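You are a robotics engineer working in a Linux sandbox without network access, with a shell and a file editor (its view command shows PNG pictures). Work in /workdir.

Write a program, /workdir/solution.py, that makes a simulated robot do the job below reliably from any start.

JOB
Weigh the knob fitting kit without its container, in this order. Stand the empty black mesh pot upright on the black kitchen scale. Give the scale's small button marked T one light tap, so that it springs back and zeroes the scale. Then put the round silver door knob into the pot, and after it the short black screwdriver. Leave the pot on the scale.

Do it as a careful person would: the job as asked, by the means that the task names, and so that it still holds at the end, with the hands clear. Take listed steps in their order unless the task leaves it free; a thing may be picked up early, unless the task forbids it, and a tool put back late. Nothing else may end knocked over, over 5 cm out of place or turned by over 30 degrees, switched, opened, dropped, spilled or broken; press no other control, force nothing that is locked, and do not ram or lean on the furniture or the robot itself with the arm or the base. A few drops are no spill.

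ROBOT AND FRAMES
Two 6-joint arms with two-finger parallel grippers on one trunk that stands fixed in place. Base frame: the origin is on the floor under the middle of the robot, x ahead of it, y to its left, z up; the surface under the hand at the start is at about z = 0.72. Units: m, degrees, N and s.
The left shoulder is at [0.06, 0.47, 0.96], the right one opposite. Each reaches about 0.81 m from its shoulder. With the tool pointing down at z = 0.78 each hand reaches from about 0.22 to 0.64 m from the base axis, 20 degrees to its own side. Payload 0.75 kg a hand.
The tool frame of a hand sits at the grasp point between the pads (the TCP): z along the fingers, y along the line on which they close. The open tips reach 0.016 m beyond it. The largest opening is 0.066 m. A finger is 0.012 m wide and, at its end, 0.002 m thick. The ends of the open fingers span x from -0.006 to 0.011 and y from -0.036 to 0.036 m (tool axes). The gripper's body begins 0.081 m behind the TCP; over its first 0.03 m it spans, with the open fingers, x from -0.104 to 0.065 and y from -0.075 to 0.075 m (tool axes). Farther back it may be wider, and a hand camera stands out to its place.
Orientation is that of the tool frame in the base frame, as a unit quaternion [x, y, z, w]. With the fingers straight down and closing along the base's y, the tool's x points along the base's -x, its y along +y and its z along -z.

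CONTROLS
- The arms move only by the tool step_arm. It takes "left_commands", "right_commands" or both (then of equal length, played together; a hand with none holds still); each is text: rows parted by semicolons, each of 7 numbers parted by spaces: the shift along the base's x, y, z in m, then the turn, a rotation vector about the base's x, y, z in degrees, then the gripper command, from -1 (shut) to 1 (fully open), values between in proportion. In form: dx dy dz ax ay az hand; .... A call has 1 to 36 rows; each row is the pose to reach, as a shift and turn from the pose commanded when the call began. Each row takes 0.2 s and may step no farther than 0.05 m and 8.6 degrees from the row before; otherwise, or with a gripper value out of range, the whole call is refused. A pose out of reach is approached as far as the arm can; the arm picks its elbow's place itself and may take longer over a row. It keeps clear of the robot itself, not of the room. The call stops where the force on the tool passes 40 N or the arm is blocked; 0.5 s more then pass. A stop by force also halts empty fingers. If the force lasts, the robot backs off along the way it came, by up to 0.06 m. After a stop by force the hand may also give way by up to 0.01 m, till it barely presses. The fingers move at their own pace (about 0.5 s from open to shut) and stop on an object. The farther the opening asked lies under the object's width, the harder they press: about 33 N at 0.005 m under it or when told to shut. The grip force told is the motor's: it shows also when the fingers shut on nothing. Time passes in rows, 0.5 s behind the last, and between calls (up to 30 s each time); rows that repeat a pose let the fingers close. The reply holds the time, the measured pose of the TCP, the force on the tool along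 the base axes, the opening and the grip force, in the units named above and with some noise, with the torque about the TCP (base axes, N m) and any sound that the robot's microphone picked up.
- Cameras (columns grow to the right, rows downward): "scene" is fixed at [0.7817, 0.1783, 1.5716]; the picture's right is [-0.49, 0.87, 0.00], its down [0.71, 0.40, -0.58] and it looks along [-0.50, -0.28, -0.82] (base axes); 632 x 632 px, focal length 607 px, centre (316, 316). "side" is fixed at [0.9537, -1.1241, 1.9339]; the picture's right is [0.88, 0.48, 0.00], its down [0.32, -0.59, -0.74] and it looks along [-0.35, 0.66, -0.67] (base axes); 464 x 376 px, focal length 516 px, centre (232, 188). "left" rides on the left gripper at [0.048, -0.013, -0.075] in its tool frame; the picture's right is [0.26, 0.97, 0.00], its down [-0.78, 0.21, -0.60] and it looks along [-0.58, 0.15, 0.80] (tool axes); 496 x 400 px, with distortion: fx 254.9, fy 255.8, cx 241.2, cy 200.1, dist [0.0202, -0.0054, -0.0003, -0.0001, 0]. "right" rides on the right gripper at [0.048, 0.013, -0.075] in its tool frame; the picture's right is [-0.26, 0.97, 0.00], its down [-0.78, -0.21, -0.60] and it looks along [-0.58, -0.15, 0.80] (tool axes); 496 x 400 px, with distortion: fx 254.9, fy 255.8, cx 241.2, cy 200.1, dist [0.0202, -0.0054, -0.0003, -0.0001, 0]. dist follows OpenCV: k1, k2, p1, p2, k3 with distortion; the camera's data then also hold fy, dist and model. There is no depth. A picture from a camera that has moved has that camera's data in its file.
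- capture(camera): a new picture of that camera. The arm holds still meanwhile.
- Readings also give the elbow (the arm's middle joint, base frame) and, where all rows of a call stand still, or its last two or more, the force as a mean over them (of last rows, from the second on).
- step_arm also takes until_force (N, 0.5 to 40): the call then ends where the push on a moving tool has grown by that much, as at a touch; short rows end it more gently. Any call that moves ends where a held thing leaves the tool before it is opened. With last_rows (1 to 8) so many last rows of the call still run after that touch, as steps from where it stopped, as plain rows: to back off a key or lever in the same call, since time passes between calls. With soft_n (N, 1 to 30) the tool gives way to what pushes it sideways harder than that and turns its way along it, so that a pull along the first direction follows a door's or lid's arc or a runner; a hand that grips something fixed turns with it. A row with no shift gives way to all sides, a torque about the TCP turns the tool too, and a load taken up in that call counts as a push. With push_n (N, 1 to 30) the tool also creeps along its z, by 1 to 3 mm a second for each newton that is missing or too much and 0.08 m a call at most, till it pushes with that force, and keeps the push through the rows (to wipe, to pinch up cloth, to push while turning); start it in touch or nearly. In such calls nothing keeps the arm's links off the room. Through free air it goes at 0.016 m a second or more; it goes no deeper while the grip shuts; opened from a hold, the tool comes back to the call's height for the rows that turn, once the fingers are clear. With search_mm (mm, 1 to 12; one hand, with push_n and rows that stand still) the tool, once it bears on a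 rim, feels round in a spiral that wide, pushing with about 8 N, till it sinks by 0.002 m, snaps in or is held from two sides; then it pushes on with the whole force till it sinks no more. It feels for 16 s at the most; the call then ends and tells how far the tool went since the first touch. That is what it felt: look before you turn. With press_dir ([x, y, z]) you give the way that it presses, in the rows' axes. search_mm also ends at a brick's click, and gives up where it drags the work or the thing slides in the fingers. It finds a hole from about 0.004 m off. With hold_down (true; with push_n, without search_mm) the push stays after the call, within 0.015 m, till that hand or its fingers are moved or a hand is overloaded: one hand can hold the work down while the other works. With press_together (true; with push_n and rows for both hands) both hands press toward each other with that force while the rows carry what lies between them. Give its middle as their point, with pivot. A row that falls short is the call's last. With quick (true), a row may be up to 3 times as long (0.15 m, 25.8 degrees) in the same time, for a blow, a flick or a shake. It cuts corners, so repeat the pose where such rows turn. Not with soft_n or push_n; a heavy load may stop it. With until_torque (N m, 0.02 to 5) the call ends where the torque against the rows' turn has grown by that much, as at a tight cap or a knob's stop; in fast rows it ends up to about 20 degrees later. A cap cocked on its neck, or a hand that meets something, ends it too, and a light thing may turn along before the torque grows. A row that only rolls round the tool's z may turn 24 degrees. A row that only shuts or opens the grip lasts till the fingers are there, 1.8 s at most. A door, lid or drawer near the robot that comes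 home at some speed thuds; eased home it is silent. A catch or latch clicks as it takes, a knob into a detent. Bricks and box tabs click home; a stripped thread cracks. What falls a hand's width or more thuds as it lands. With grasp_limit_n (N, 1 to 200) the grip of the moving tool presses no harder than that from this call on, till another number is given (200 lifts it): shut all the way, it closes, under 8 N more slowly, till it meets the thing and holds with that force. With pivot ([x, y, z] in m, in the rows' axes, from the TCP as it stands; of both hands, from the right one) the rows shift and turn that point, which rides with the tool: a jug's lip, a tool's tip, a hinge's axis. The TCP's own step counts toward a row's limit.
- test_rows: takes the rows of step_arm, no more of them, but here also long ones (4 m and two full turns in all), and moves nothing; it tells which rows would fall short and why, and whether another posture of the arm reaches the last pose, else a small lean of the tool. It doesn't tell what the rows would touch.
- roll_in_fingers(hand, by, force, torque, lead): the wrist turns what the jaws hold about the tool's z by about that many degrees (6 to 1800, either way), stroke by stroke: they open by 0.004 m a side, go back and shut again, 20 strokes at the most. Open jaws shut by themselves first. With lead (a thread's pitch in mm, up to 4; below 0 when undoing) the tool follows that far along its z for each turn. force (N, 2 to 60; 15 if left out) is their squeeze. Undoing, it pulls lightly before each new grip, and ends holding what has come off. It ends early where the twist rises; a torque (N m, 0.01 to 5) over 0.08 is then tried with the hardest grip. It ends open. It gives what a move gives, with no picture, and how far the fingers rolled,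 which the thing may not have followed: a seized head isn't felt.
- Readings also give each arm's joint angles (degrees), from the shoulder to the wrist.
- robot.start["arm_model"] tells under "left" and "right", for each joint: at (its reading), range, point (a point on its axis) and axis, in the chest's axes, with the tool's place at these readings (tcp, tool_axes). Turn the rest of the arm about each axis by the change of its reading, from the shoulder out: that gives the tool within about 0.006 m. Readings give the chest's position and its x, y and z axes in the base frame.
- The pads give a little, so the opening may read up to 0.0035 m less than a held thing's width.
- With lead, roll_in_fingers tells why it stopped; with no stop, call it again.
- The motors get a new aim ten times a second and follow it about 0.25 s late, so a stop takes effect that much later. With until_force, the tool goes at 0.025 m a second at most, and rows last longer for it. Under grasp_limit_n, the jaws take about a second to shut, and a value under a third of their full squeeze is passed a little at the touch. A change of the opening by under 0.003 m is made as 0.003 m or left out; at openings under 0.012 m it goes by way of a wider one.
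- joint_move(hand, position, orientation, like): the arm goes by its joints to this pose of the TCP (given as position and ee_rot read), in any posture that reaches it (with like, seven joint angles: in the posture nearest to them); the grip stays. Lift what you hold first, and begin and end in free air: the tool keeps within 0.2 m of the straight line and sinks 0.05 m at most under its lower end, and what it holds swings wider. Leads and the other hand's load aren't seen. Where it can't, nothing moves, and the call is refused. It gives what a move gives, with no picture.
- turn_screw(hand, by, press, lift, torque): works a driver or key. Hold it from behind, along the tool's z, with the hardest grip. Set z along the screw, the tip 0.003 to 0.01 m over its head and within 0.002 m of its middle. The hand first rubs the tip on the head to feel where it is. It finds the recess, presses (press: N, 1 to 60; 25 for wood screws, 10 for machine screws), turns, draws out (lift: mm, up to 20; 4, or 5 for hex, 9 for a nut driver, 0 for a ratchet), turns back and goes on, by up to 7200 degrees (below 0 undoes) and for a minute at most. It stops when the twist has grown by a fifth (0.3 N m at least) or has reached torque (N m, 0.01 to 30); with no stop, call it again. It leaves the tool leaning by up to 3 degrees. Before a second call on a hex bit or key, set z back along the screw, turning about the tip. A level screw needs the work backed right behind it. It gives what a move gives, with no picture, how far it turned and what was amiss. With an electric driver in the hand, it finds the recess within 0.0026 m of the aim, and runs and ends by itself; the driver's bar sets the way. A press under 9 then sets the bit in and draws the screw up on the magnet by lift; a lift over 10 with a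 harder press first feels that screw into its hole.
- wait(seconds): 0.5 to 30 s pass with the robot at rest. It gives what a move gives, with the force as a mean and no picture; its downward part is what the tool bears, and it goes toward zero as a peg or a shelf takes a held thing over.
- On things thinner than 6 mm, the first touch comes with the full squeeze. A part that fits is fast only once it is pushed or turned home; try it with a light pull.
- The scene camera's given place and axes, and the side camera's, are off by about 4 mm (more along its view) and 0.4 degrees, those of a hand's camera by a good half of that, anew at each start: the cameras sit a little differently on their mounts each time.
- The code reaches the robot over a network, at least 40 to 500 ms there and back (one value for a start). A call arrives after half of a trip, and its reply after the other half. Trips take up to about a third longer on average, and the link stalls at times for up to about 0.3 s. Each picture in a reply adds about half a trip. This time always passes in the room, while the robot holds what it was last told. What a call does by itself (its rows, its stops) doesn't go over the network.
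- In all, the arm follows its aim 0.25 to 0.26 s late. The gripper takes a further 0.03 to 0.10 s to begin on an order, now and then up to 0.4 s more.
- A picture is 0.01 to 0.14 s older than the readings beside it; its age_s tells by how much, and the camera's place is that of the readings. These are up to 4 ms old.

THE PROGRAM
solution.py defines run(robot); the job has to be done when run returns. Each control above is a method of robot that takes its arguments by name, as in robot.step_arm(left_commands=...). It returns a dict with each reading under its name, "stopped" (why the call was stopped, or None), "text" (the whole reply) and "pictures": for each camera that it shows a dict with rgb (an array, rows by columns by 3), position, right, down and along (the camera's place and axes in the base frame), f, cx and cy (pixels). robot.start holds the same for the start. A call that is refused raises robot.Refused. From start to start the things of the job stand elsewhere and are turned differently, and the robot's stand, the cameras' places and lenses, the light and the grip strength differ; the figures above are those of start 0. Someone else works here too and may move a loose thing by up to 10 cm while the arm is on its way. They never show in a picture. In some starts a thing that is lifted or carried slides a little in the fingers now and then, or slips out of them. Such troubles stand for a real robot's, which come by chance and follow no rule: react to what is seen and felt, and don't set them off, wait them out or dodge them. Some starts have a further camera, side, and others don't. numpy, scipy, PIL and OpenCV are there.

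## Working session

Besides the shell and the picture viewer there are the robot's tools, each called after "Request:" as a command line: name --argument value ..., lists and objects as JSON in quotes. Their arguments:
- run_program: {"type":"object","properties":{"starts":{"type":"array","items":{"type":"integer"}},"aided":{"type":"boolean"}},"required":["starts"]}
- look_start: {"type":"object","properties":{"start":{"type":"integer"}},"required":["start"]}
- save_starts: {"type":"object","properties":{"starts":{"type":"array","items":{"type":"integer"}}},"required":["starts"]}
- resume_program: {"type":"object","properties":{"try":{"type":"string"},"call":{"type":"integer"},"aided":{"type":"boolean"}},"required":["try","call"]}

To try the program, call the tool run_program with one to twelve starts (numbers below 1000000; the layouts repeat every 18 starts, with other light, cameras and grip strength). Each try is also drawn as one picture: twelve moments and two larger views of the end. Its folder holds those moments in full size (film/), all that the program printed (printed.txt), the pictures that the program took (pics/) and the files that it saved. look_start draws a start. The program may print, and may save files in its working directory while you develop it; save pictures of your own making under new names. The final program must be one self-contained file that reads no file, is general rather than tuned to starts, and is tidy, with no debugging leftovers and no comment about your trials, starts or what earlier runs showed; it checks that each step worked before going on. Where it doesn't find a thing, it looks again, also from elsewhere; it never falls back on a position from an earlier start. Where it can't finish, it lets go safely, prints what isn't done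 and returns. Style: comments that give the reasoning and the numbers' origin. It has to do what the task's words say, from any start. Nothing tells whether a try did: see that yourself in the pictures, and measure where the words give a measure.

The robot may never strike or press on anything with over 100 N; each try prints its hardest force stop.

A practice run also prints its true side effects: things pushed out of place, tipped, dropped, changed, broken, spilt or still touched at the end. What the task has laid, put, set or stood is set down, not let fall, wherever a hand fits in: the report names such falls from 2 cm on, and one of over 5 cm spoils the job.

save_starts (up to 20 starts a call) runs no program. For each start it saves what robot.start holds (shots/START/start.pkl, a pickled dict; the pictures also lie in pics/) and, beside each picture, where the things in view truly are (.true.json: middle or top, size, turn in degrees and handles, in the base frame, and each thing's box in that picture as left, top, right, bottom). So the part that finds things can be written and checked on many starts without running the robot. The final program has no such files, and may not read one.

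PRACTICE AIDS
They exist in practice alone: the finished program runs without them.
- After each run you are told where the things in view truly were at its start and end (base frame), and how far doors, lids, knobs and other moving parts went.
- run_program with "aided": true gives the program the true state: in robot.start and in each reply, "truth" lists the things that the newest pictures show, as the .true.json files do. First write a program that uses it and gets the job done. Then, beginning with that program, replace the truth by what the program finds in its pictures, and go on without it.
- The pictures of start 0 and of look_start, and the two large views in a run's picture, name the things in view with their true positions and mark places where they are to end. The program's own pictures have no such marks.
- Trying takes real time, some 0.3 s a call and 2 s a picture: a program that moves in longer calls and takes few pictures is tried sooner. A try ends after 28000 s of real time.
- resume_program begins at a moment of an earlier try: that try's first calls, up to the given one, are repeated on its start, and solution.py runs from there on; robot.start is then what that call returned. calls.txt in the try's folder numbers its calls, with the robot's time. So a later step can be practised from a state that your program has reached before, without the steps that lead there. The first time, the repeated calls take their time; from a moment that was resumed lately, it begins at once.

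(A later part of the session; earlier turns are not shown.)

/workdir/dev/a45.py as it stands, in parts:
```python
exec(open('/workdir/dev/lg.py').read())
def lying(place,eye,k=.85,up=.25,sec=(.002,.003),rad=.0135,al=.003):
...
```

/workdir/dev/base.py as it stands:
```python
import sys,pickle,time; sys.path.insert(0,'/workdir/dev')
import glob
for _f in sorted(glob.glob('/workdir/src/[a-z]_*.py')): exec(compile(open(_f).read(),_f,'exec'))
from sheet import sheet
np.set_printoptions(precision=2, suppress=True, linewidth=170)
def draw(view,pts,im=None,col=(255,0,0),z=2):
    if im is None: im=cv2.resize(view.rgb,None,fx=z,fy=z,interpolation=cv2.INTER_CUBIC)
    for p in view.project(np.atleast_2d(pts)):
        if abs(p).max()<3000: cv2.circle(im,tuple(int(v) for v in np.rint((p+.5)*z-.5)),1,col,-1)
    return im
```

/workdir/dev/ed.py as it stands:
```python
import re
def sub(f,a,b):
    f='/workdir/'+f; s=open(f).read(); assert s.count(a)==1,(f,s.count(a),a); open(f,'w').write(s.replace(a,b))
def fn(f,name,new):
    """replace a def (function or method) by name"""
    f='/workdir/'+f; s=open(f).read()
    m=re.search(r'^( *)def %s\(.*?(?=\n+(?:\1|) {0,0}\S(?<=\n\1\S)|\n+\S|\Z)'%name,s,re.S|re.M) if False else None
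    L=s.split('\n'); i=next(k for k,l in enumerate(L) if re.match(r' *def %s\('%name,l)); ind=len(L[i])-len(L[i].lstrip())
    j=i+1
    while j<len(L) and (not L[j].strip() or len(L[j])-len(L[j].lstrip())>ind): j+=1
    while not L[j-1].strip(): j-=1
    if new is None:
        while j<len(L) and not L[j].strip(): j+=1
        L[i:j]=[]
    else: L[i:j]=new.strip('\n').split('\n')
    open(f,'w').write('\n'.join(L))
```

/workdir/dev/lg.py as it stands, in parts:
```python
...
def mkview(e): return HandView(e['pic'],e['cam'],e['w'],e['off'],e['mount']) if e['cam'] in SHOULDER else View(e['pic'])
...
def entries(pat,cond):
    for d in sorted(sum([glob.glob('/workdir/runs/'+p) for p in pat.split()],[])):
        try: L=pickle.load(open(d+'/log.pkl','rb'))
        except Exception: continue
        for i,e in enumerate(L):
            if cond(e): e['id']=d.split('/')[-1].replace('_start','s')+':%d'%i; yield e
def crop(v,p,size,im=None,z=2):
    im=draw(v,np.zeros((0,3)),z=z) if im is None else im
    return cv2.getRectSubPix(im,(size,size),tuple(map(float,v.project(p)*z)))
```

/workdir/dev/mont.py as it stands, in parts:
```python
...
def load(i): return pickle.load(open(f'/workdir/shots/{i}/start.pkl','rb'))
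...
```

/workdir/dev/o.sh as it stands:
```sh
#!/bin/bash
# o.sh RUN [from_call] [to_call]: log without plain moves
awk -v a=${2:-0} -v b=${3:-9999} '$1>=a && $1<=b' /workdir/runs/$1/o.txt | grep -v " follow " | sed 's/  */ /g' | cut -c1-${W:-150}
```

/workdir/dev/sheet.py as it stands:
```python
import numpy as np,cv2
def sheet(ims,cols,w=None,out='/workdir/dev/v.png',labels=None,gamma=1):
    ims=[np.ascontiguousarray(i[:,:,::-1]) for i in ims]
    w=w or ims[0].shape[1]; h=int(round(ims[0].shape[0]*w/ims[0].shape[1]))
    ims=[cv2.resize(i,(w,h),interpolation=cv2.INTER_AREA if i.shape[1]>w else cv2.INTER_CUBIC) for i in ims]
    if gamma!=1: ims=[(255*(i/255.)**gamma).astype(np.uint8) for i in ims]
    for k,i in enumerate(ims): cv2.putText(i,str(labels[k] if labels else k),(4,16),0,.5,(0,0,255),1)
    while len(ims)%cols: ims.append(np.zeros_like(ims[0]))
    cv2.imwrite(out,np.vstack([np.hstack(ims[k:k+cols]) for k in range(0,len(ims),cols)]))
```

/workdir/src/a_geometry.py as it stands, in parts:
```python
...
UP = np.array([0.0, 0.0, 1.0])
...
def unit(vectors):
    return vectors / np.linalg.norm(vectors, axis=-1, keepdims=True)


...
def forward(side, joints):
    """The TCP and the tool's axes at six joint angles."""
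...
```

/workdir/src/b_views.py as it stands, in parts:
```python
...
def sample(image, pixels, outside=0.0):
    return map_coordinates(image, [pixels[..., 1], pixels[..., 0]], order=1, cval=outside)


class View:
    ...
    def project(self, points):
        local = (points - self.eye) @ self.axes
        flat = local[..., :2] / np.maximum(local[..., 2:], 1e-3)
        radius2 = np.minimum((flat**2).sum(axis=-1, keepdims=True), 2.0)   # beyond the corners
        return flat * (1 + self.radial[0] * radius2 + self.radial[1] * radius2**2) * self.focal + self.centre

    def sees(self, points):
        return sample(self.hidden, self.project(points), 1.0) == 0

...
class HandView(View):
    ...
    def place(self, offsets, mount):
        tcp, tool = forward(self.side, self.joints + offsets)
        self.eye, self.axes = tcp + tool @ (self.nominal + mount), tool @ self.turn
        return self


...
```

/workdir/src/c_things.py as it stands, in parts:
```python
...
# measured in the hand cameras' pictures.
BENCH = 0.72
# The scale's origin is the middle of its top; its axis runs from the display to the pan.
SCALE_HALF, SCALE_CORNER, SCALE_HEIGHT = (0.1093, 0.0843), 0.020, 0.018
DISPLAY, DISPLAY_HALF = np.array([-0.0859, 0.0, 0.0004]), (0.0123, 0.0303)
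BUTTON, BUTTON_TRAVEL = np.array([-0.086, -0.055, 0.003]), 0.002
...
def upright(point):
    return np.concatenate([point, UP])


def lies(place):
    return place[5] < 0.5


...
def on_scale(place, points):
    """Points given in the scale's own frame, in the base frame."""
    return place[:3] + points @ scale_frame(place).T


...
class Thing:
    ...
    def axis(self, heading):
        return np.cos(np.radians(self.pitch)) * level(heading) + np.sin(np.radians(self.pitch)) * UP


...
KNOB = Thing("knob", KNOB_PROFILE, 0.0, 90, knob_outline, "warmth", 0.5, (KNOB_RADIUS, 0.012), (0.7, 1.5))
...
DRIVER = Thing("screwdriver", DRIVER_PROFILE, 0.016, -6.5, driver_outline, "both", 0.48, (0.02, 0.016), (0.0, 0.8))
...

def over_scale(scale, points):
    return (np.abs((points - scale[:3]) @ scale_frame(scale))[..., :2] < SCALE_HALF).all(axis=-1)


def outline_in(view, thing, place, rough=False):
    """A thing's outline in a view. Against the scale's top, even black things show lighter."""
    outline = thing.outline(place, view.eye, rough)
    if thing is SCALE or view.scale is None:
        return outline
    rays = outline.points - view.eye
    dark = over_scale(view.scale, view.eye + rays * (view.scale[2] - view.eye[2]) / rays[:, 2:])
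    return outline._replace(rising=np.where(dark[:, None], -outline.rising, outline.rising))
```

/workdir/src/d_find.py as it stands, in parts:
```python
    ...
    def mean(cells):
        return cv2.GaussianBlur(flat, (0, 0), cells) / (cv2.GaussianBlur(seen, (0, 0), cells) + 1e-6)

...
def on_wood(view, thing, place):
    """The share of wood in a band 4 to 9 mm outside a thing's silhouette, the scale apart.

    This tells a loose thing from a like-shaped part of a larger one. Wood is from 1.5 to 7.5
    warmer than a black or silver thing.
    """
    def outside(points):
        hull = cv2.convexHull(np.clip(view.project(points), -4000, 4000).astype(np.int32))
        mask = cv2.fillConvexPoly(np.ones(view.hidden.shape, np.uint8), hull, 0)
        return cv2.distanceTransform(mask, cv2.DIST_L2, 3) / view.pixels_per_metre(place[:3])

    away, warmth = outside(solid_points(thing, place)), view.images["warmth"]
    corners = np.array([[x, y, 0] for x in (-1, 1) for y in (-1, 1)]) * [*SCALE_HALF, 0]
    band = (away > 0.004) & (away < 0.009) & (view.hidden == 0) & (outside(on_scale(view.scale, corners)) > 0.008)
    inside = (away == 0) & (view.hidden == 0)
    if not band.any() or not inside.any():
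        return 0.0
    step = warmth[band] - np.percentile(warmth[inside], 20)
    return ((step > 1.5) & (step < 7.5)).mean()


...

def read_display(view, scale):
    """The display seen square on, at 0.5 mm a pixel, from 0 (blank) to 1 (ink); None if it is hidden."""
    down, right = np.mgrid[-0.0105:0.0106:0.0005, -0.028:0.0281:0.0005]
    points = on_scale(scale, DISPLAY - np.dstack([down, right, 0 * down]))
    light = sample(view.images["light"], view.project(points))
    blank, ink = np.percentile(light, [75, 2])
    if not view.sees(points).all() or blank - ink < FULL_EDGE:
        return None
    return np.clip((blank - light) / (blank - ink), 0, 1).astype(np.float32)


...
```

```bash
cd /workdir && for d in 009_start1 010_start2 013_start11 013_start13 021_start1024 021_start1032 023_start6 024_start5; do echo == $d; grep -B4 -A12 "left the tool" runs/$d/o.txt | grep -E "grip|follow l . rows|STOPPED|SOUND|search|sight (knob|screw)" | head -7 | cut -c1-120; done; python3 - <<'E'
import pickle,numpy as np
exec(open('/workdir/dev/base.py').read())
J=pickle.load(open('runs/025_start37/joints.pkl','rb'))
for j in J[-5:]: print(j['n'],j['who'],forward(j['side'],j['q0'])[0],forward(j['side'],j['q'])[0])
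E
```

```text
== 009_start1
 92 141.8     follow l 1 rows miss [-3.2  1.1 -2.1] w5.1 take 
 94 144.6 STOPPED travel<put_in stopped in row 5 (left hand): the held thing left the tool; the commanded pose is now th
== 010_start2
 92 131.9     follow l 1 rows miss [-0.9  0.5 -2.7] w5.0 take 
 94 134.7 STOPPED travel stopped in row 5 (left hand): the held thing left the tool; the commanded pose is now the measu
 97 138.2 STOPPED park stopped in row 3 (left hand): the force on the tool passed its limit at 40 N (the readings are fr
== 013_start11
100 191.6     follow l 1 rows miss [ 0.   0.5 -0.9] w50.0 take 
101 192.8     grip 0.0 -> 34.3 miss [-0.8  0.8 -2.3] 
102 193.8     follow l 2 rows miss [0.9 0.8 0.4] w34.3 take 
103 196.3 STOPPED travel<carry<put_in stopped in row 8 (left hand): the held thing left the tool; the commanded pose is 
110 209.9     search screwdriver s0.78 [0.8 9.5 4. ] a6 tilt135 | s0.51 [11.4  8.4  4. ] a17 tilt135 | s0.39 [ 0.8 13.7 
110 209.9     search screwdriver s0.93 [-1.8  3.3  4. ] a4 tilt135 | s0.66 [-0.9  5.7  4. ] a12 tilt135 | s0.49 [-121.9 
== 013_start13
 97 200.6     follow l 1 rows miss [ 0.6 -1.1 -0. ] w50.5 take 
 98 201.9     grip 0.0 -> 33.9 miss [ 1.3 -1.7 -0.4] 
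 99 203.1     follow l 2 rows miss [ 1.3 -1.7  3.3] w35.1 take 
100 204.4 STOPPED travel<carry<put_in stopped in row 1 (left hand): the held thing left the tool; the commanded pose is 
107 218.9     search screwdriver s0.91 [11.  -3.6  0. ] a2 tilt22 | s0.56 [15.2 -5.   0. ] a165 tilt22 | s0.01 [-131.9 -
107 218.9     search screwdriver s0.86 [ 3.5 -4.1  0. ] a0 tilt22 | s0.52 [ 1.7 -2.2  0. ] a153 tilt22 | s0.50 [ 0.8 -2.
== 021_start1024
151 314.1     follow l 1 rows miss [ 1.1 -1.8  0.4] w49.8 take 
152 315.0     follow l 1 rows miss [ 2.3 -1.6  2.3] w49.8 take 
153 315.9     follow l 1 rows miss [0.8 0.1 1.6] w49.8 take 
154 317.8     grip 0.0 -> 33.7 miss [ 0.2  0.9 -0. ] 
155 319.8 STOPPED take<put_in stopped in row 2 (left hand): the held thing left the tool; the commanded pose is now the 
162 336.0     search screwdriver s0.95 [-5.  -2.5 -0. ] a1 tilt0 | s0.55 [-5.1 -3.3 -0. ] a162 tilt0 | s0.17 [ 91.4 203.
162 336.0     search screwdriver s0.68 [-2.9 13.  -0. ] a5 tilt0 | s0.61 [-0.7 16.3 -0. ] a16 tilt0 | s0.52 [-10.2  10.7
== 021_start1032
 83 167.1     follow l 1 rows miss [-0.   0.6 -0.4] w34.1 take 
 84 168.4     grip 0.0 -> 14.3 miss [ 0.3 -0.6 -0.4] 
 85 169.4     follow l 2 rows miss [-0.7  0.8 -0.5] w1.3 take 
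 86 170.5 STOPPED travel<put_in stopped in row 1 (left hand): the held thing left the tool; the commanded pose is now th
 93 185.1     search knob s0.88 [ 4.5 -5.  -0. ] a0 tilt0 | s0.16 [186.8  41.5  -0. ] a0 tilt0 
 93 185.1     search knob s0.98 [ 1.3  2.3 -0. ] a0 tilt0 | s0.32 [-123.  -225.3   -0. ] a0 tilt0 | s0.25 [-121.7 -443.4
== 023_start6
 77 158.4     follow l 1 rows miss [-0.8  0.3 -0.3] w34.0 take 
 78 159.7     grip 0.0 -> 14.5 miss [-0.4 -0.2 -0.2] 
 79 160.7     follow l 2 rows miss [-0.8  0.2 -0.9] w14.4 take 
 80 163.1 STOPPED put_in stopped in row 6 (left hand): the held thing left the tool; the commanded pose is now the measu
 87 176.4     search knob s0.99 [ 7.9  4.8 -0. ] a0 tilt0 | s0.09 [ 176.6 -672.6   -0. ] a0 tilt0 | s0.05 [204.5  70.3  
 87 176.4     search knob s0.50 [10.1 18.5 16.3] a111 tilt0 | s0.50 [ 20.8 -10.7  16.3] a109 tilt0 | s0.49 [18.7  8.1 16
 87 176.4     search knob s0.84 [ 0.4  8.4 -0. ] a0 tilt0 | s0.29 [ -93.8 -453.4   -0. ] a0 tilt0 | s0.27 [245.3 360.7  
== 024_start5
 36  92.0     grip 0.0 -> 3.4 miss [ 0.6  0.  -0.2] 
 38  95.5 STOPPED stand_pot stopped in row 3 (right hand): the held thing left the tool; the commanded pose is now the m
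108 take<put_in [0.47 0.18 0.75] [0.47 0.18 0.74]
109 take<put_in [0.47 0.18 0.74] [0.47 0.18 0.74]
111 take<put_in [0.47 0.18 0.74] [0.47 0.18 0.76]
115 travel<inspect<weigh<weight_added [0.47 0.18 0.94] [0.38 0.06 0.96]
117 park<finish [0.38 0.06 0.96] [0.39 0.38 0.99]
```

```bash
cd /workdir && cat > solution.py <<'E'
def run(robot):
    print(robot.start['text'][:900])
    for i in range(3):
        r=robot.capture(camera='scene')
        print([ (t['centre'],t.get('tilt'),t['yaw']) for t in r.get('truth',[]) if 'stubby' in t['name']])
    r=robot.capture(camera='left')
E
```

```text
(no output)
```

Request:
resume_program --try "025_start37" --call 112 --aided true

```text
start 37: the program ran to its end; ended at 223 s after 4 calls; force stops 0; side effects: none; picture: runs/026_start37/film.png
truly, at the start (base frame, m): pen pot middle [0.447, -0.16, 0.769], turned 10.0 degrees; kitchen scale pan top [0.468, 0.0, 0.738], turned -90.0 degrees; kitchen scale tare button middle [0.364, -0.055, 0.739], slid to -0.0 (shut 0.0, open 0.002); spare door knob middle [0.358, 0.274, 0.734], turned -78.0 degrees; stubby screwdriver middle [0.496, 0.202, 0.736], turned 42.0 degrees; kitchen scale middle [0.45, 0.0, 0.729], turned -90.0 degrees; screwdriver battery middle [0.671, 0.41, 0.741], turned 8.0 degrees
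truly, at the end (base frame, m): pen pot middle [0.468, -0.001, 0.787], turned -22.0 degrees; kitchen scale pan top [0.468, 0.0, 0.738], turned -90.0 degrees; kitchen scale tare button middle [0.364, -0.055, 0.739], slid to -0.0 (shut 0.0, open 0.002); spare door knob middle [0.482, -0.014, 0.756], turned -92.0 degrees; stubby screwdriver middle [0.421, 0.023, 0.749], turned -108.0 degrees; kitchen scale middle [0.45, 0.0, 0.729], turned -90.0 degrees; padded batten middle [0.75, 0.145, 0.743], turned -91.0 degrees; screwdriver battery middle [0.671, 0.41, 0.741], turned 8.0 degrees; cordless screwdriver middle [0.661, 0.486, 0.741], turned 8.0 degrees; left door panel middle [0.746, -0.125, 0.78], turned 1.0 degrees
truly, parts that move: kitchen scale tare button slides from 0 (shut) to 2 (open) mm: -0 at the start, -0 to -0 on the way, -0 at the end; screwdriver bit holder turns from 0 (shut) to 360 (open) degrees: 0 at the start, 0 to 0 on the way, 0 at the end
time_s: 221.9
left_position: [0.4704, 0.1754, 0.8938]
left_ee_rot: [-0.33, 0.937, 0.022, 0.115]
left_wrist_force: [5.5, -3.7, 2.3]
left_ft_torque: [0.17, 0.29, 0.1]
left_grip_width: 0.0
left_finger_force: 19.3
left_joint angles: [40.6, 30.8, 0.0, 78.4, -13.8, 66.8, 84.4]
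left_elbow: [0.215, 0.337, 1.1868]
right_position: [0.3758, -0.4105, 0.9833]
right_ee_rot: [-0.578, 0.743, 0.205, 0.268]
right_wrist_force: [2.9, 0.0, 0.7]
right_ft_torque: [-0.03, 0.05, -0.02]
right_grip_width: 0.0655
right_finger_force: 0.0
right_joint angles: [-12.6, -7.7, 0.0, 122.9, 42.6, 69.4, -105.6]
right_elbow: [0.0779, -0.4741, 1.2649]
left joints allow a turn about the tool's z of: [260.0, -90.0]
chest position: [0.0, 0.0001, 0.96]
chest axes: [[1.0, 0.0, 0.0], [0.0, 1.0, 0.0], [0.0, 0.0, 1.0]]
stopped in row 10 (left hand): the held thing left the tool; the commanded pose is now the measured one
[([0.421, 0.023, 0.749], 140, -108.0)]
[([0.421, 0.023, 0.749], 140, -108.0)]
[([0.421, 0.023, 0.749], 140, -108.0)]
```

```bash
cd /workdir && cat > dev/a46.py <<'E'
exec(open('/workdir/dev/lg.py').read())
ims=[];lab=[]
for d in sorted(glob.glob('runs/021_*')+glob.glob('runs/025_*')+glob.glob('runs/018_*'))[::1]:
    L=pickle.load(open(d+'/log.pkl','rb')); e=L[-1]
    if 'inspect' not in e['tag']: continue
    v=mkview(e); p=e['places']['pot']
    ims.append(crop(v,p[:3]+.06*UP,300)); lab.append(d[5:].replace('_start','s'))
sheet(ims[:28],7,220,labels=lab,gamma=.7)
E
OMP_NUM_THREADS=1 python3 dev/a46.py
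```

```text
Traceback (most recent call last):
  File "/workdir/dev/a46.py", line 7, in <module>
    ims.append(crop(v,p[:3]+.06*UP,300)); lab.append(d[5:].replace('_start','s'))
                      ~^^^^
TypeError: 'NoneType' object is not subscriptable
```

View /workdir/dev/v.png

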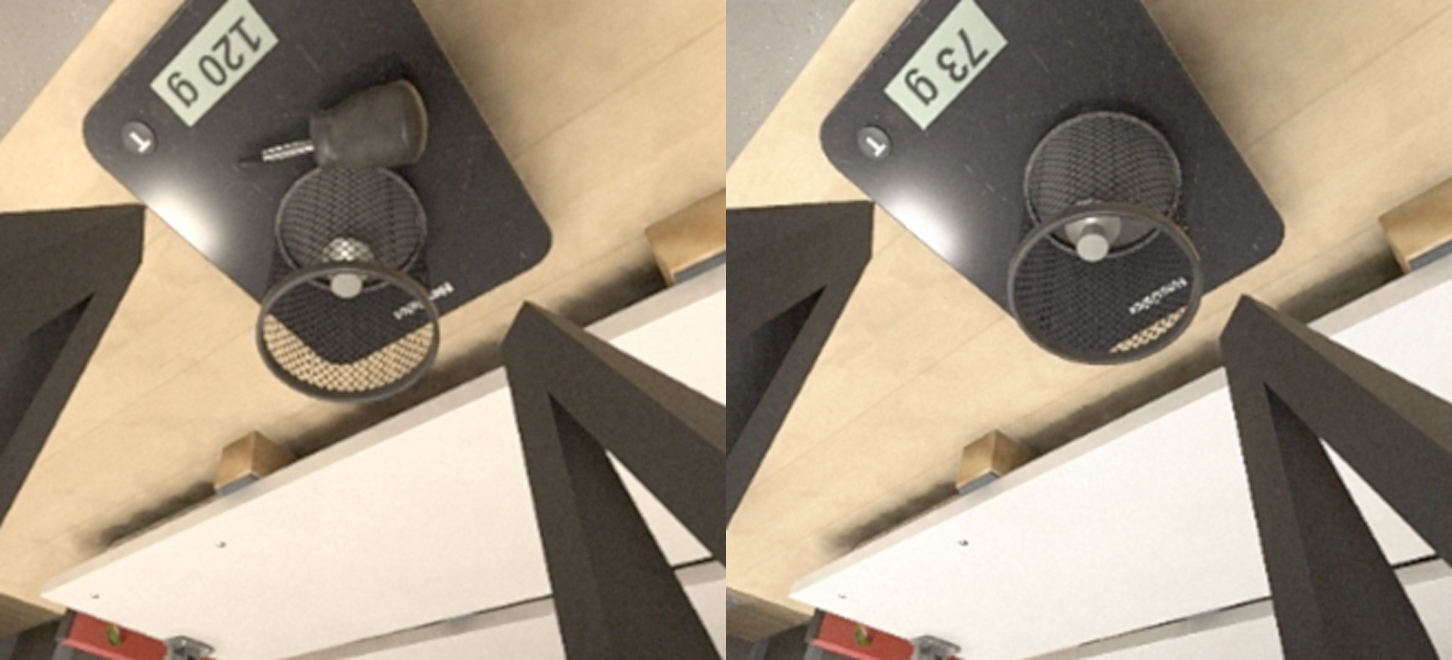

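```bash
cd /workdir && sed -i "s/p=e\['places'\]\['pot'\]/p=[x['places']['pot'] for x in L if x['places']['pot'] is not None][-1]/" dev/a46.py && OMP_NUM_THREADS=1 python3 dev/a46.py && for d in runs/02[15]_* runs/018_*; do tail -12 $d/o.txt | grep "sight.* pot .*inspect" | tail -3 | awk '{printf "%s ", ($4=="NONE"? "N"$6:$5)}'; echo -n "| "; done
```

```text
s0.68 | s0.68 | s0.67 | s0.68 | s0.61 | s0.62 | s0.62 | s0.61 | s0.65 | s0.65 | s0.68 | s0.64 | s0.67 | s0.60 | Ns0.40 s0.50 | s0.61 | s0.63 | s0.46 | s0.67 | s0.56 | s0.65 | s0.67 | s0.63 | s0.65 | s0.48 | s0.67 | | s0.64 | s0.65 | s0.65 | 
```

View /workdir/dev/v.png

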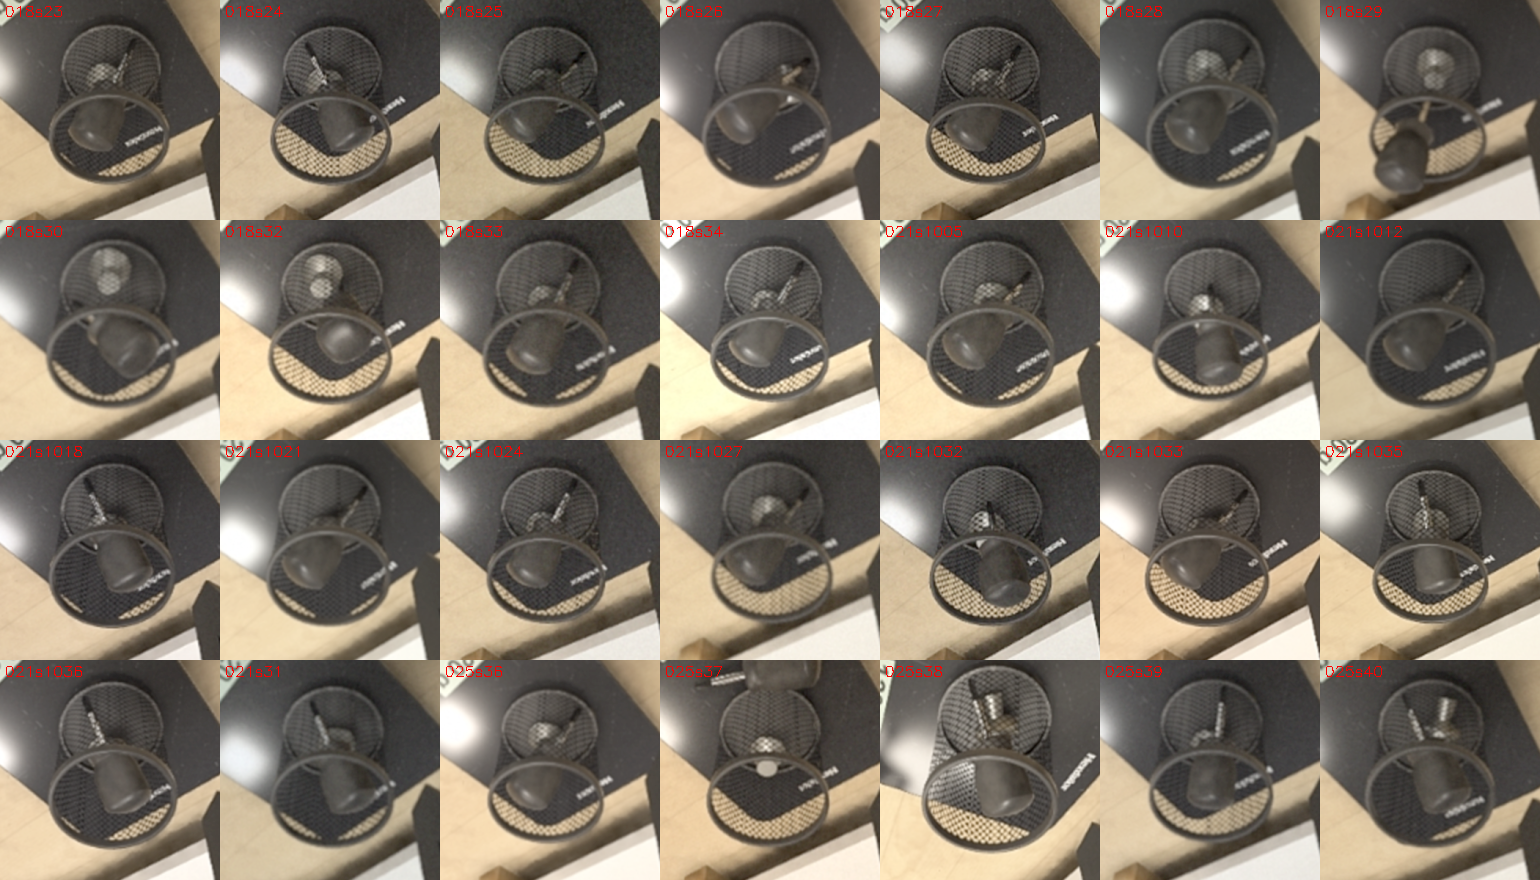

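```bash
cd /workdir
python3 - <<'E'
import pickle,numpy as np
L=pickle.load(open('runs/024_start10/log.pkl','rb'))
print(L[36]['truth']['stubby screwdriver']); print(L[37]['truth']['stubby screwdriver'])
L=pickle.load(open('runs/021_start31/log.pkl','rb'))
print(L[-1]['truth']['stubby screwdriver']);print(L[-1]['truth']['spare door knob'])
A=pickle.load(open('runs/025_start37/log.pkl','rb'))[27]['pic']['rgb'].astype(float)
for n,(x,y) in dict(handle=(370,120),handle2=(340,125),top=(330,70),top2=(470,170),top3=(250,200),shaft=(285,153),tip=(250,160),potfloor=(350,200)).items():
    u,v=int(90+x/2.2),int(30+y/2.2); print(n,A[v-1:v+2,u-1:u+2].mean(axis=(0,1)).round())
E
dev/o.sh 024_start5 110 260 | grep -E "screwdriver|STALL|SETB" | head -30
```

```text
{'name': 'stubby screwdriver', 'centre': [0.495, 0.099, 0.736], 'size': [0.095, 0.036, 0.033], 'yaw': 42.0, 'tilt': 0, 'foot_top_z': [0.72, 0.753], 'handles': [[0.476, 0.082, 0.736]]}
{'name': 'stubby screwdriver', 'centre': [0.378, 0.063, 0.735], 'size': [0.095, 0.036, 0.033], 'yaw': -84.0, 'tilt': 169, 'foot_top_z': [0.714, 0.757], 'handles': [[0.375, 0.089, 0.737]]}
{'name': 'stubby screwdriver', 'centre': [0.405, -0.075, 0.782], 'size': [0.095, 0.036, 0.033], 'yaw': 172.0, 'tilt': 44, 'foot_top_z': [0.737, 0.828], 'handles': [[0.424, -0.077, 0.8]]}
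{'name': 'spare door knob', 'centre': [0.418, -0.082, 0.756], 'size': [0.032, 0.032, 0.028], 'yaw': 159.0, 'tilt': 0, 'foot_top_z': [0.742, 0.77]}
handle [53. 46. 39.]
handle2 [60. 54. 44.]
top [38. 34. 30.]
top2 [37. 33. 30.]
top3 [66. 60. 54.]
shaft [136. 125. 114.]
tip [35. 32. 28.]
potfloor [52. 47. 41.]
126 277.3 search screwdriver s0.89 [ 5.8 1.2 -0.1] a1 tilt0 | s0.46 [ 5.8 0.4 -0. ] a160 tilt0 | s0.38 [-164.4 -212. -0. ] a15 tilt0 (1.6s)
126 277.3 search screwdriver s0.71 [ 5.9 -0.7 -0. ] a0 tilt0 | s0.52 [ 7.4 -0.5 -0. ] a143 tilt0 | s0.30 [150.1 303.6 -0. ] a14 tilt0 (1.6s)
128 288.0 sight screwdriver s0.76 v1.00 [ 1. -0.7 -0.6] a1 tilt0 [close_in] 
130 296.7 sight screwdriver s0.70 v1.00 [ 2.9 0.6 -3.7] a1 tilt0 [close_in] 
140 311.3 FAULT screwdriver 0.10439461418192211 0.010239089907525756 9.131618570128804
142 314.6 SETBACK the screwdriver slipped out of the hand
147 329.4 search screwdriver s0.47 [ 5.5 -0.2 6. ] a3 tilt154 | s0.37 [-232.6 -327.1 6. ] a39 tilt154 | s0.31 [-264.7 86.5 6. ] a46 tilt154 (1.6s)
147 329.4 search screwdriver s0.25 [ 82.9 188.8 6. ] a40 tilt154 | s0.23 [ 79.4 188.4 6. ] a14 tilt154 | s0.17 [ 79.1 188. 6. ] a130 tilt154 (1.6s)
149 340.2 sight screwdriver s0.74 v1.00 [0.2 3.6 5.4] a2 tilt154 [close_in] 
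156 355.9 sight NONE screwdriver s0.36 v1.00 [ 3.8 -1.9 7.7] a3 tilt154 [close_in] (0.6s)
159 367.1 sight screwdriver s0.75 v1.00 [0.4 3.2 4.9] a2 tilt154 [close_in] 
166 382.8 sight NONE screwdriver s0.37 v1.00 [2.7 0.8 2.4] a3 tilt154 [close_in] 
169 393.9 sight screwdriver s0.77 v1.00 [0.9 3. 4.3] a3 tilt154 [close_in] 
176 410.2 sight NONE screwdriver s0.39 v1.00 [2.4 0.9 1.8] a3 tilt154 [close_in] 
180 422.5 sight screwdriver s0.81 v1.00 [0.5 3.3 4.2] a3 tilt154 [close_in] 
187 438.1 sight screwdriver s0.49 v1.00 [2.8 1.2 2.2] a3 tilt154 [close_in] (0.5s)
190 442.8 lower STALL 
190 442.8 SETBACK the fingers met something over the screwdriver
199 463.8 search screwdriver s0.50 [ 5.5 -0.2 5.9] a3 tilt154 | s0.37 [-233.1 -327.5 6. ] a39 tilt154 | s0.31 [-264.5 86. 6. ] a46 tilt154 (1.7s)
199 463.8 search screwdriver s0.27 [ 82.7 188.7 6. ] a34 tilt154 | s0.18 [ 87.5 199. 6. ] a102 tilt154 | s0.18 [ 79.1 188.1 6. ] a129 tilt154 (1.6s)
202 475.8 sight screwdriver s0.81 v1.00 [-0.2 3.7 5.4] a2 tilt154 [close_in] 
206 488.2 sight screwdriver s0.62 v1.00 [ 3.3 -0.6 5.4] a3 tilt154 [close_in] (0.5s)
```

```bash
cd /workdir && dev/o.sh 024_start5 147 206 | grep " pic " | awk '{print $1,$4,$5}' | tr '\n' ';' && python3 - <<'E'
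import pickle,sys
sys.path.insert(0,'dev'); from sheet import sheet
L=pickle.load(open('runs/024_start5/log.pkl','rb'))
ids=[i for i,e in enumerate(L) if e['n'] in (149,156,187,206)]
ims=[L[i]['pic']['rgb'] for i in ids]
M=pickle.load(open('runs/024_start7/log.pkl','rb'))
ims+= [e['pic']['rgb'] for e in M if 'close_in' in e['tag']][-2:]
sheet(ims,3,496,gamma=.8)
E
```

```text
147 39 side;149 40 left;156 41 left;159 42 left;166 43 left;169 44 left;176 45 left;180 46 left;187 47 left;196 48 left;198 49 scene;199 50 side;202 51 left;206 52 left;
```

View /workdir/dev/v.png

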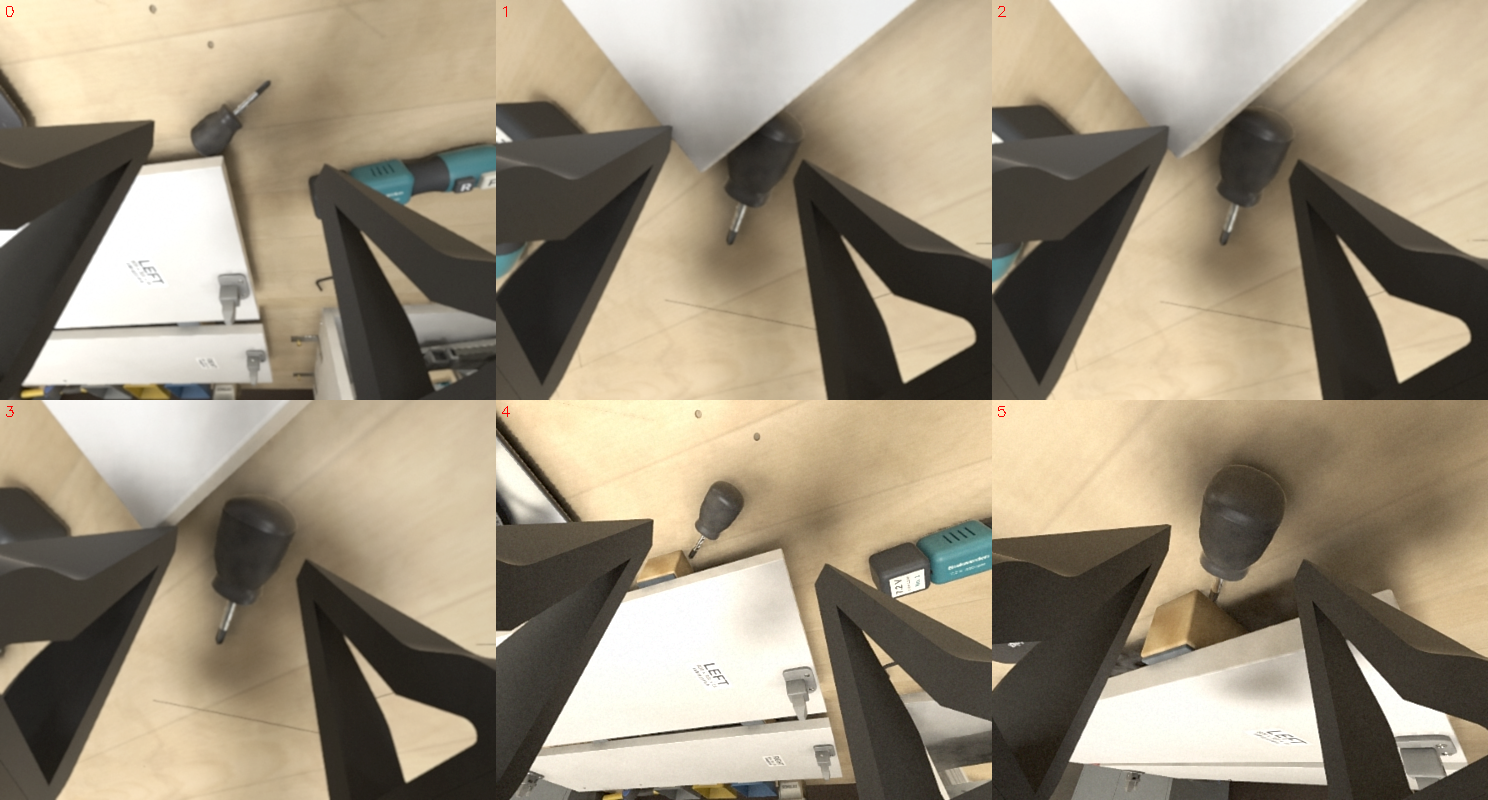

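```bash
cd /workdir && python3 - <<'E'
import pickle,glob,json,numpy as np
for r in ['024_start5','024_start7','021_start31']:
    L=pickle.load(open('runs/%s/log.pkl'%r,'rb'))
    T={}
    for e in L: T.update(e['truth'])
    print(r)
    for n,t in T.items():
        if t['centre'][0]<.85 and abs(t['centre'][1])<.8 and not any(k in n for k in('pen pot','stubby','spare','tare','pan','screw ','button','holder')): print('  ',n,t['centre'],t.get('size'),t.get('yaw'),t.get('foot_top_z'))
E
ls shots | wc -l; ls shots/1000 shots/1000/pics
```

```text
024_start5
58
shots/1000:
pics
start.pkl

shots/1000/pics:
000_left.json
000_left.png
000_left.true.json
000_right.json
000_right.png
000_right.true.json
000_scene.json
000_scene.png
000_scene.true.json
000_side.json
000_side.png
000_side.true.jsonTraceback (most recent call last):
  File "<stdin>", line 8, in <module>
KeyError: 'centre'
```

```bash
cd /workdir && python3 - <<'E'
import pickle,glob,sys
sys.path.insert(0,'dev'); from sheet import sheet
ims=[];lab=[]
for s in [1000,1003,1005,1010,1012,1018,1021,1024,1027,1032,1033,1035]:
    S=pickle.load(open('shots/%d/start.pkl'%s,'rb')); ims.append(S['pictures']['scene']['rgb']); lab.append(s)
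sheet(ims,4,380,labels=lab)
E
```

```text
(no output)
```

View /workdir/dev/v.png

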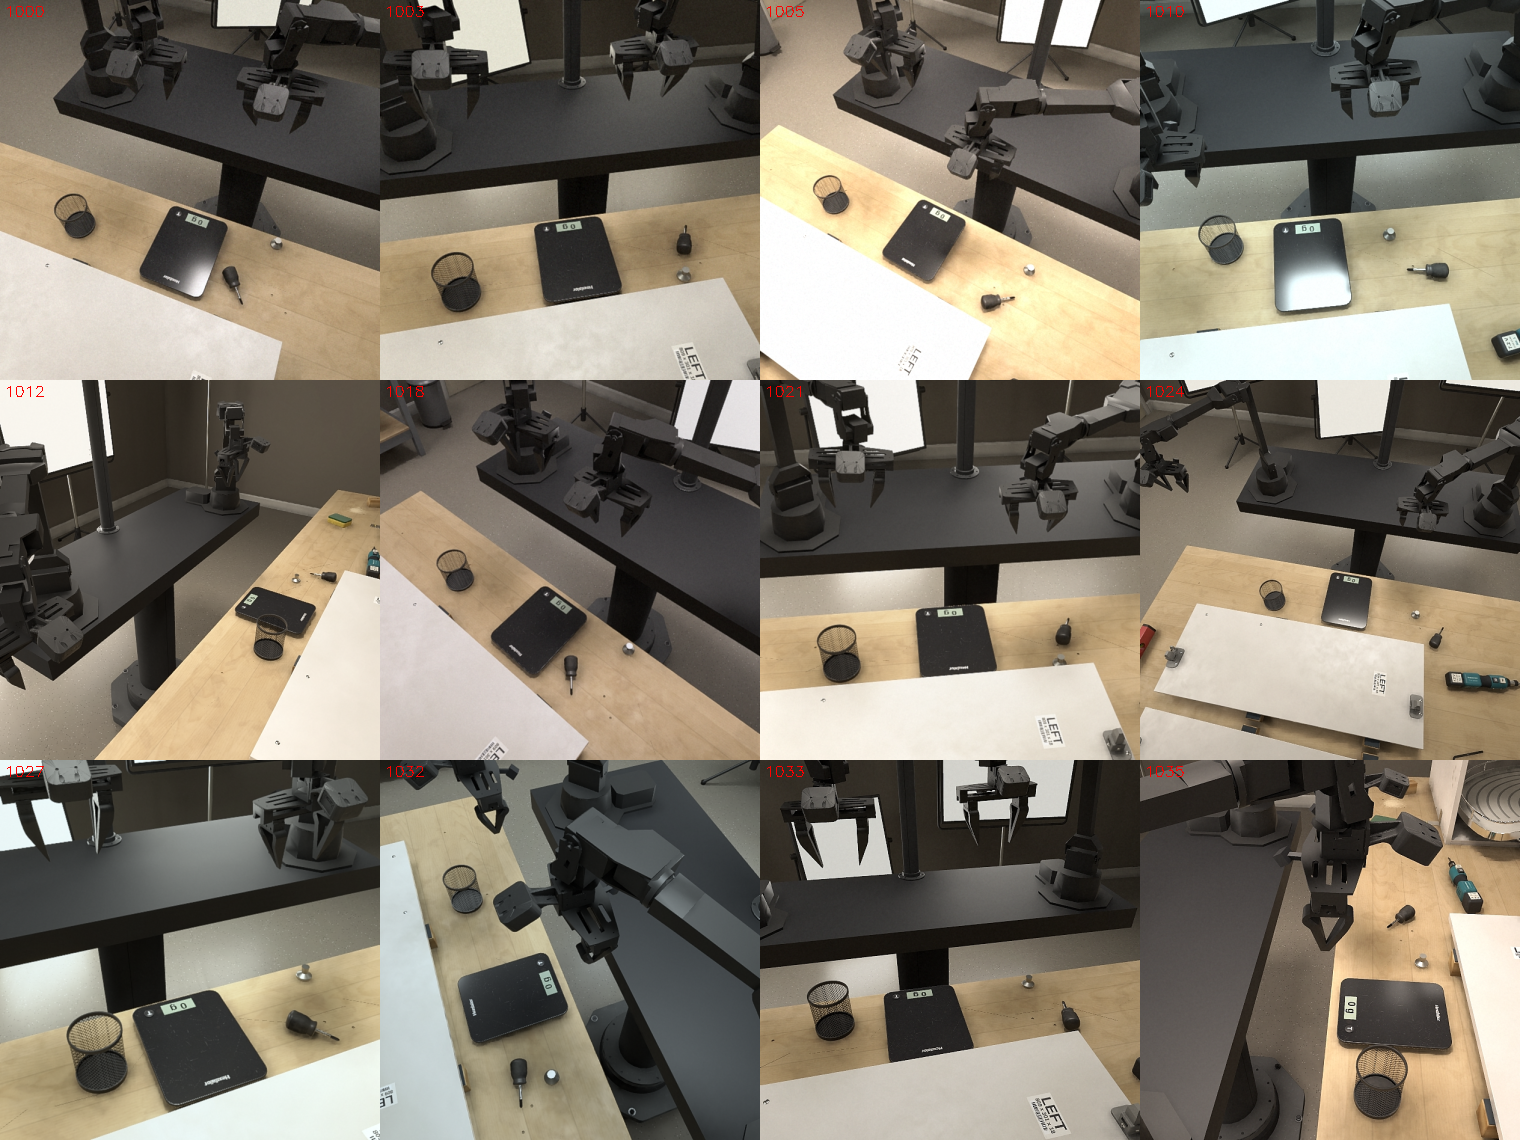

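```bash
cd /workdir && python3 - <<'E'
import pickle,glob,json,numpy as np
for r in ['024_start5','024_start7','021_start31']:
    L=pickle.load(open('runs/%s/log.pkl'%r,'rb'))
    T={}
    for e in L: T.update(e['truth'])
    print(r)
    for n,t in T.items():
        if 'centre' in t and t['centre'][0]<.85 and abs(t['centre'][1])<.8 and not any(k in n for k in('pen pot','stubby','spare','tare','pan','screw ','button','holder')): print('  ',n,t['centre'],t.get('size'),t.get('yaw'),t.get('foot_top_z'))
E
grep -h "sight.* pot .*\[undisturbed\]" runs/02[1-5]*/o.txt | sed 's/NONE //' | awk '{print $5,$6}' | sort | head -24 | tr '\n' ';'; grep -h "sight.* pot .*\[undisturbed\]" runs/02[1-5]*/o.txt | wc -l;  grep "sight NONE pot .*\[undisturbed\]" runs/02[1-5]*/o.txt | cut -c6-120
```

```text
024_start5
   kitchen scale [0.5, -0.05, 0.729] [0.17, 0.22, 0.018] -90.0 [0.72, 0.738]
   cordless screwdriver [0.711, 0.436, 0.741] [0.042, 0.042, 0.15] 8.0 [0.72, 0.762]
   screwdriver battery [0.721, 0.36, 0.741] [0.042, 0.042, 0.09] 8.0 [0.72, 0.762]
   padded batten [0.801, 0.095, 0.743] [0.045, 0.33, 0.046] -91.0 [0.72, 0.766]
   left door release clip [0.822, -0.565, 0.812] None None None
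024_start7
   kitchen scale [0.4, -0.05, 0.729] [0.17, 0.22, 0.018] -90.0 [0.72, 0.738]
   padded batten [0.7, -0.265, 0.743] [0.045, 0.33, 0.046] -89.0 [0.72, 0.766]
   cordless screwdriver [0.61, 0.436, 0.741] [0.042, 0.042, 0.15] 8.0 [0.72, 0.762]
   screwdriver battery [0.621, 0.36, 0.741] [0.042, 0.042, 0.09] 8.0 [0.72, 0.762]
   left door release clip [0.721, -0.566, 0.812] None None None
   hex key [0.84, 0.38, 0.722] [0.095, 0.036, 0.005] -70.0 [0.72, 0.725]
021_start31
   kitchen scale [0.4, -0.1, 0.729] [0.17, 0.22, 0.018] -90.0 [0.72, 0.738]
   cordless screwdriver [0.61, 0.386, 0.741] [0.042, 0.042, 0.15] 8.0 [0.72, 0.762]
   screwdriver battery [0.621, 0.31, 0.741] [0.042, 0.042, 0.09] 8.0 [0.72, 0.762]
   padded batten [0.7, 0.045, 0.743] [0.045, 0.33, 0.046] -91.0 [0.72, 0.766]
   sponge [0.4, 0.74, 0.736] None None None
   left door release clip [0.722, -0.615, 0.812] None None None
   hex key [0.84, 0.33, 0.722] [0.095, 0.036, 0.005] -70.0 [0.72, 0.725]
s0.03 v1.00;s0.28 v0.41;s0.29 v1.00;s0.30 v0.51;s0.30 v0.61;s0.36 v0.29;s0.41 v0.48;s0.44 v0.49;s0.45 v0.49;s0.46 v0.52;s0.46 v0.62;s0.47 v0.67;s0.48 v0.54;s0.48 v0.60;s0.48 v0.62;s0.48 v1.00;s0.49 v0.51;s0.49 v1.00;s0.50 v0.55;s0.50 v0.63;s0.51 v0.52;s0.51 v0.54;s0.51 v0.56;s0.51 v0.57;170
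021_start1024/o.txt: 59 113.7     sight NONE pot s0.03 v1.00 [51.3 18.3  1.7] a0 tilt0 [undisturbed] 
023_start9/o.txt: 58 104.4     sight NONE pot s0.29 v1.00 [12.2 -0.2  0.2] a0 tilt0 [undisturbed] 
024_start7/o.txt:116 203.8     sight NONE pot s0.28 v0.41 [ -6.  -16.2  -0.4] a0 tilt0 [undisturbed] 
025_start39/o.txt: 99 198.7     sight NONE pot s0.36 v0.29 [475.  27. 739.] [undisturbed] 
025_start41/o.txt:106 204.4     sight NONE pot s0.30 v0.61 [521. -58. 737.] [undisturbed] 
025_start41/o.txt:153 301.1     sight NONE pot s0.30 v0.51 [523. -63. 737.] [undisturbed] 
```

```bash
cd /workdir && cat > dev/m1.py <<'E'
exec(open('/workdir/dev/ed.py').read())
# ---- things: rest model
sub('src/c_things.py','''def outline_in(view''','''def ground(scale, points):
    """The height of what lies under these points: the scale or the bench."""
    return BENCH + SCALE_HEIGHT * over_scale(scale, points)


def at_rest(thing, place, scale):
    """The place at the height and pitch at which the thing comes to rest there."""
    if not lies(place):
        return upright([*place[:2], ground(scale, place[:3])])
    heading = unit(place[3:] * [1, 1, 0])
    stations, radii = np.linspace(thing.profile[0], thing.profile[-1], 2).T
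    stations = np.union1d(thing.profile[:, 0], np.arange(*stations, 0.003))
    radii = np.interp(stations, *thing.profile.T)
    pitches = np.radians(np.arange(-40, 40, 0.5))[:, None]
    under = ground(scale, place[:3] + (stations * np.cos(pitches) + radii * np.sin(pitches))[..., None] * heading)
    heights = (under + radii * np.cos(pitches) - stations * np.sin(pitches)).max(axis=1)
    # It settles where its centre of mass is lowest; that of either thing lies about 8 mm along its axis.
    best = (heights + 0.008 * np.sin(pitches[:, 0])).argmin()
    return np.array([*place[:2], heights[best], *(np.cos(pitches[best]) * heading + np.sin(pitches[best]) * UP)])


def outline_in(view''')
sub('src/c_things.py','''    stations, radii = np.linspace(thing.profile[0], thing.profile[-1], 2).T
    stations = np.union1d(thing.profile[:, 0], np.arange(*stations, 0.003))
''','''    stations = np.union1d(thing.profile[:, 0], np.arange(thing.profile[0, 0], thing.profile[-1, 0], 0.003))
''')
sub('src/c_things.py','''def over_scale(scale, points):''','''def scale_corners(scale):
    return on_scale(scale, np.array([[x, y, 0] for x in (-1, 1) for y in (-1, 1)]) * [*SCALE_HALF, 0])


def over_scale(scale, points):''')
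sub('src/c_things.py','BENCH = 0.72\n','''BENCH = 0.72
# Behind the scale a white door lies on battens, with its top at this height.
DOOR_TOP = BENCH + 0.064
''')
sub('src/d_find.py','''    corners = np.array([[x, y, 0] for x in (-1, 1) for y in (-1, 1)]) * [*SCALE_HALF, 0]
''','')
sub('src/d_find.py','outside(on_scale(view.scale, corners))','outside(scale_corners(view.scale))')
sub('src/d_find.py','''def read_display(''','''def door_in(view):
    """Points of the door's top that show in a view: it is lighter than the wood, and less warm."""
    x, y = np.mgrid[view.scale[0] - 0.1:view.scale[0] + 0.3:0.003, -0.6:0.6:0.003]
    points = np.dstack([x, y, np.full(x.shape, DOOR_TOP)])
    below = view.eye + (points - view.eye) * (BENCH + SCALE_HEIGHT - view.eye[2]) / (DOOR_TOP - view.eye[2])
    seen = view.sees(points) & ~over_scale(view.scale, below)
    light, warmth = (sample(view.images[channel], view.project(points)) for channel in ("light", "warmth"))
    wood = seen & (np.abs(below[..., 0] - view.scale[0]) < 0.1)
    if not wood.any():
        return points[wood]
    pale = (light > 0.85 * np.median(light[wood])) & (warmth < np.median(warmth[wood]) - 2.5)
    # Small pale things, such as the knob, are under 4 cm across.
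    return points[cv2.morphologyEx((pale & seen & (x > view.scale[0])).astype(np.uint8), cv2.MORPH_OPEN, np.ones((13, 13))) > 0]


def read_display(''')
E
python3 dev/m1.py; cat > dev/a47.py <<'E'
exec(open('/workdir/dev/lg.py').read())
sc=np.array([.45,0,.738,1,0,0.])
for th in(DRIVER,KNOB):
  for p in([.45,.2,.73,1,0,0],[.45,0,.73,1,0,0],[.45,.13,.73,0,-1,0],[.45,.115,.73,0,-1,0],[.45,.09,.73,0,-1,0],[.45,.07,.73,0,1,0]):
    r=at_rest(th,np.array(p),sc); print(th.name,p[1],p[3:],(r[2]*1e3).round(1),np.degrees(np.arcsin(r[5])).round(1))
from scipy.spatial import ConvexHull
ims=[];res=[]
for e in entries('021_* 024_* 018_*',lambda e:e['tag'].startswith('close_in') and e['w']>.06):
    v=mkview(e); v.scale=e['places']['scale']; D=door_in(v)
    if len(D)<3: res.append((e['id'],'none')); hull=np.zeros((0,3))
    else:
        hull=D[ConvexHull(D[:,:2]).vertices]; d=D-v.scale[:3]
        res.append((e['id'],int(1e3*d[:,0].min()),int(1e3*d[:,1].max())))
    if len(D)<3 or not 125<res[-1][1]<155: ims.append((draw(v,D[::3],z=1),e['id']))
print(len(res),np.percentile([r[1] for r in res if len(r)==3],[0,5,25,50,75,95,100]),sorted([r[2] for r in res if len(r)==3])[-30:])
print(len(ims)); sheet([i[0] for i in ims[:20]],5,300,labels=[i[1] for i in ims])
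E
OMP_NUM_THREADS=1 python3 dev/a47.py
```

```text
screwdriver 0.2 [1, 0, 0] 736.6 -8.5
screwdriver 0 [1, 0, 0] 754.6 -8.5
screwdriver 0.13 [0, -1, 0] 738.1 3.5
screwdriver 0.115 [0, -1, 0] 738.4 4.5
screwdriver 0.09 [0, -1, 0] 753.3 -5.0
screwdriver 0.07 [0, 1, 0] 754.6 -17.0
knob 0.2 [1, 0, 0] 736.8 -19.5
knob 0 [1, 0, 0] 754.8 -19.5
knob 0.13 [0, -1, 0] 736.8 -19.5
knob 0.115 [0, -1, 0] 736.8 -19.5
knob 0.09 [0, -1, 0] 748.5 -1.5
knob 0.07 [0, 1, 0] 754.3 -31.0
125 [109.  112.3 124.  128.  131.  139.  203. ] [277, 277, 277, 277, 277, 277, 277, 278, 278, 278, 278, 278, 278, 278, 279, 279, 279, 280, 280, 281, 281, 281, 281, 281, 281, 281, 281, 282, 282, 282]
53
```

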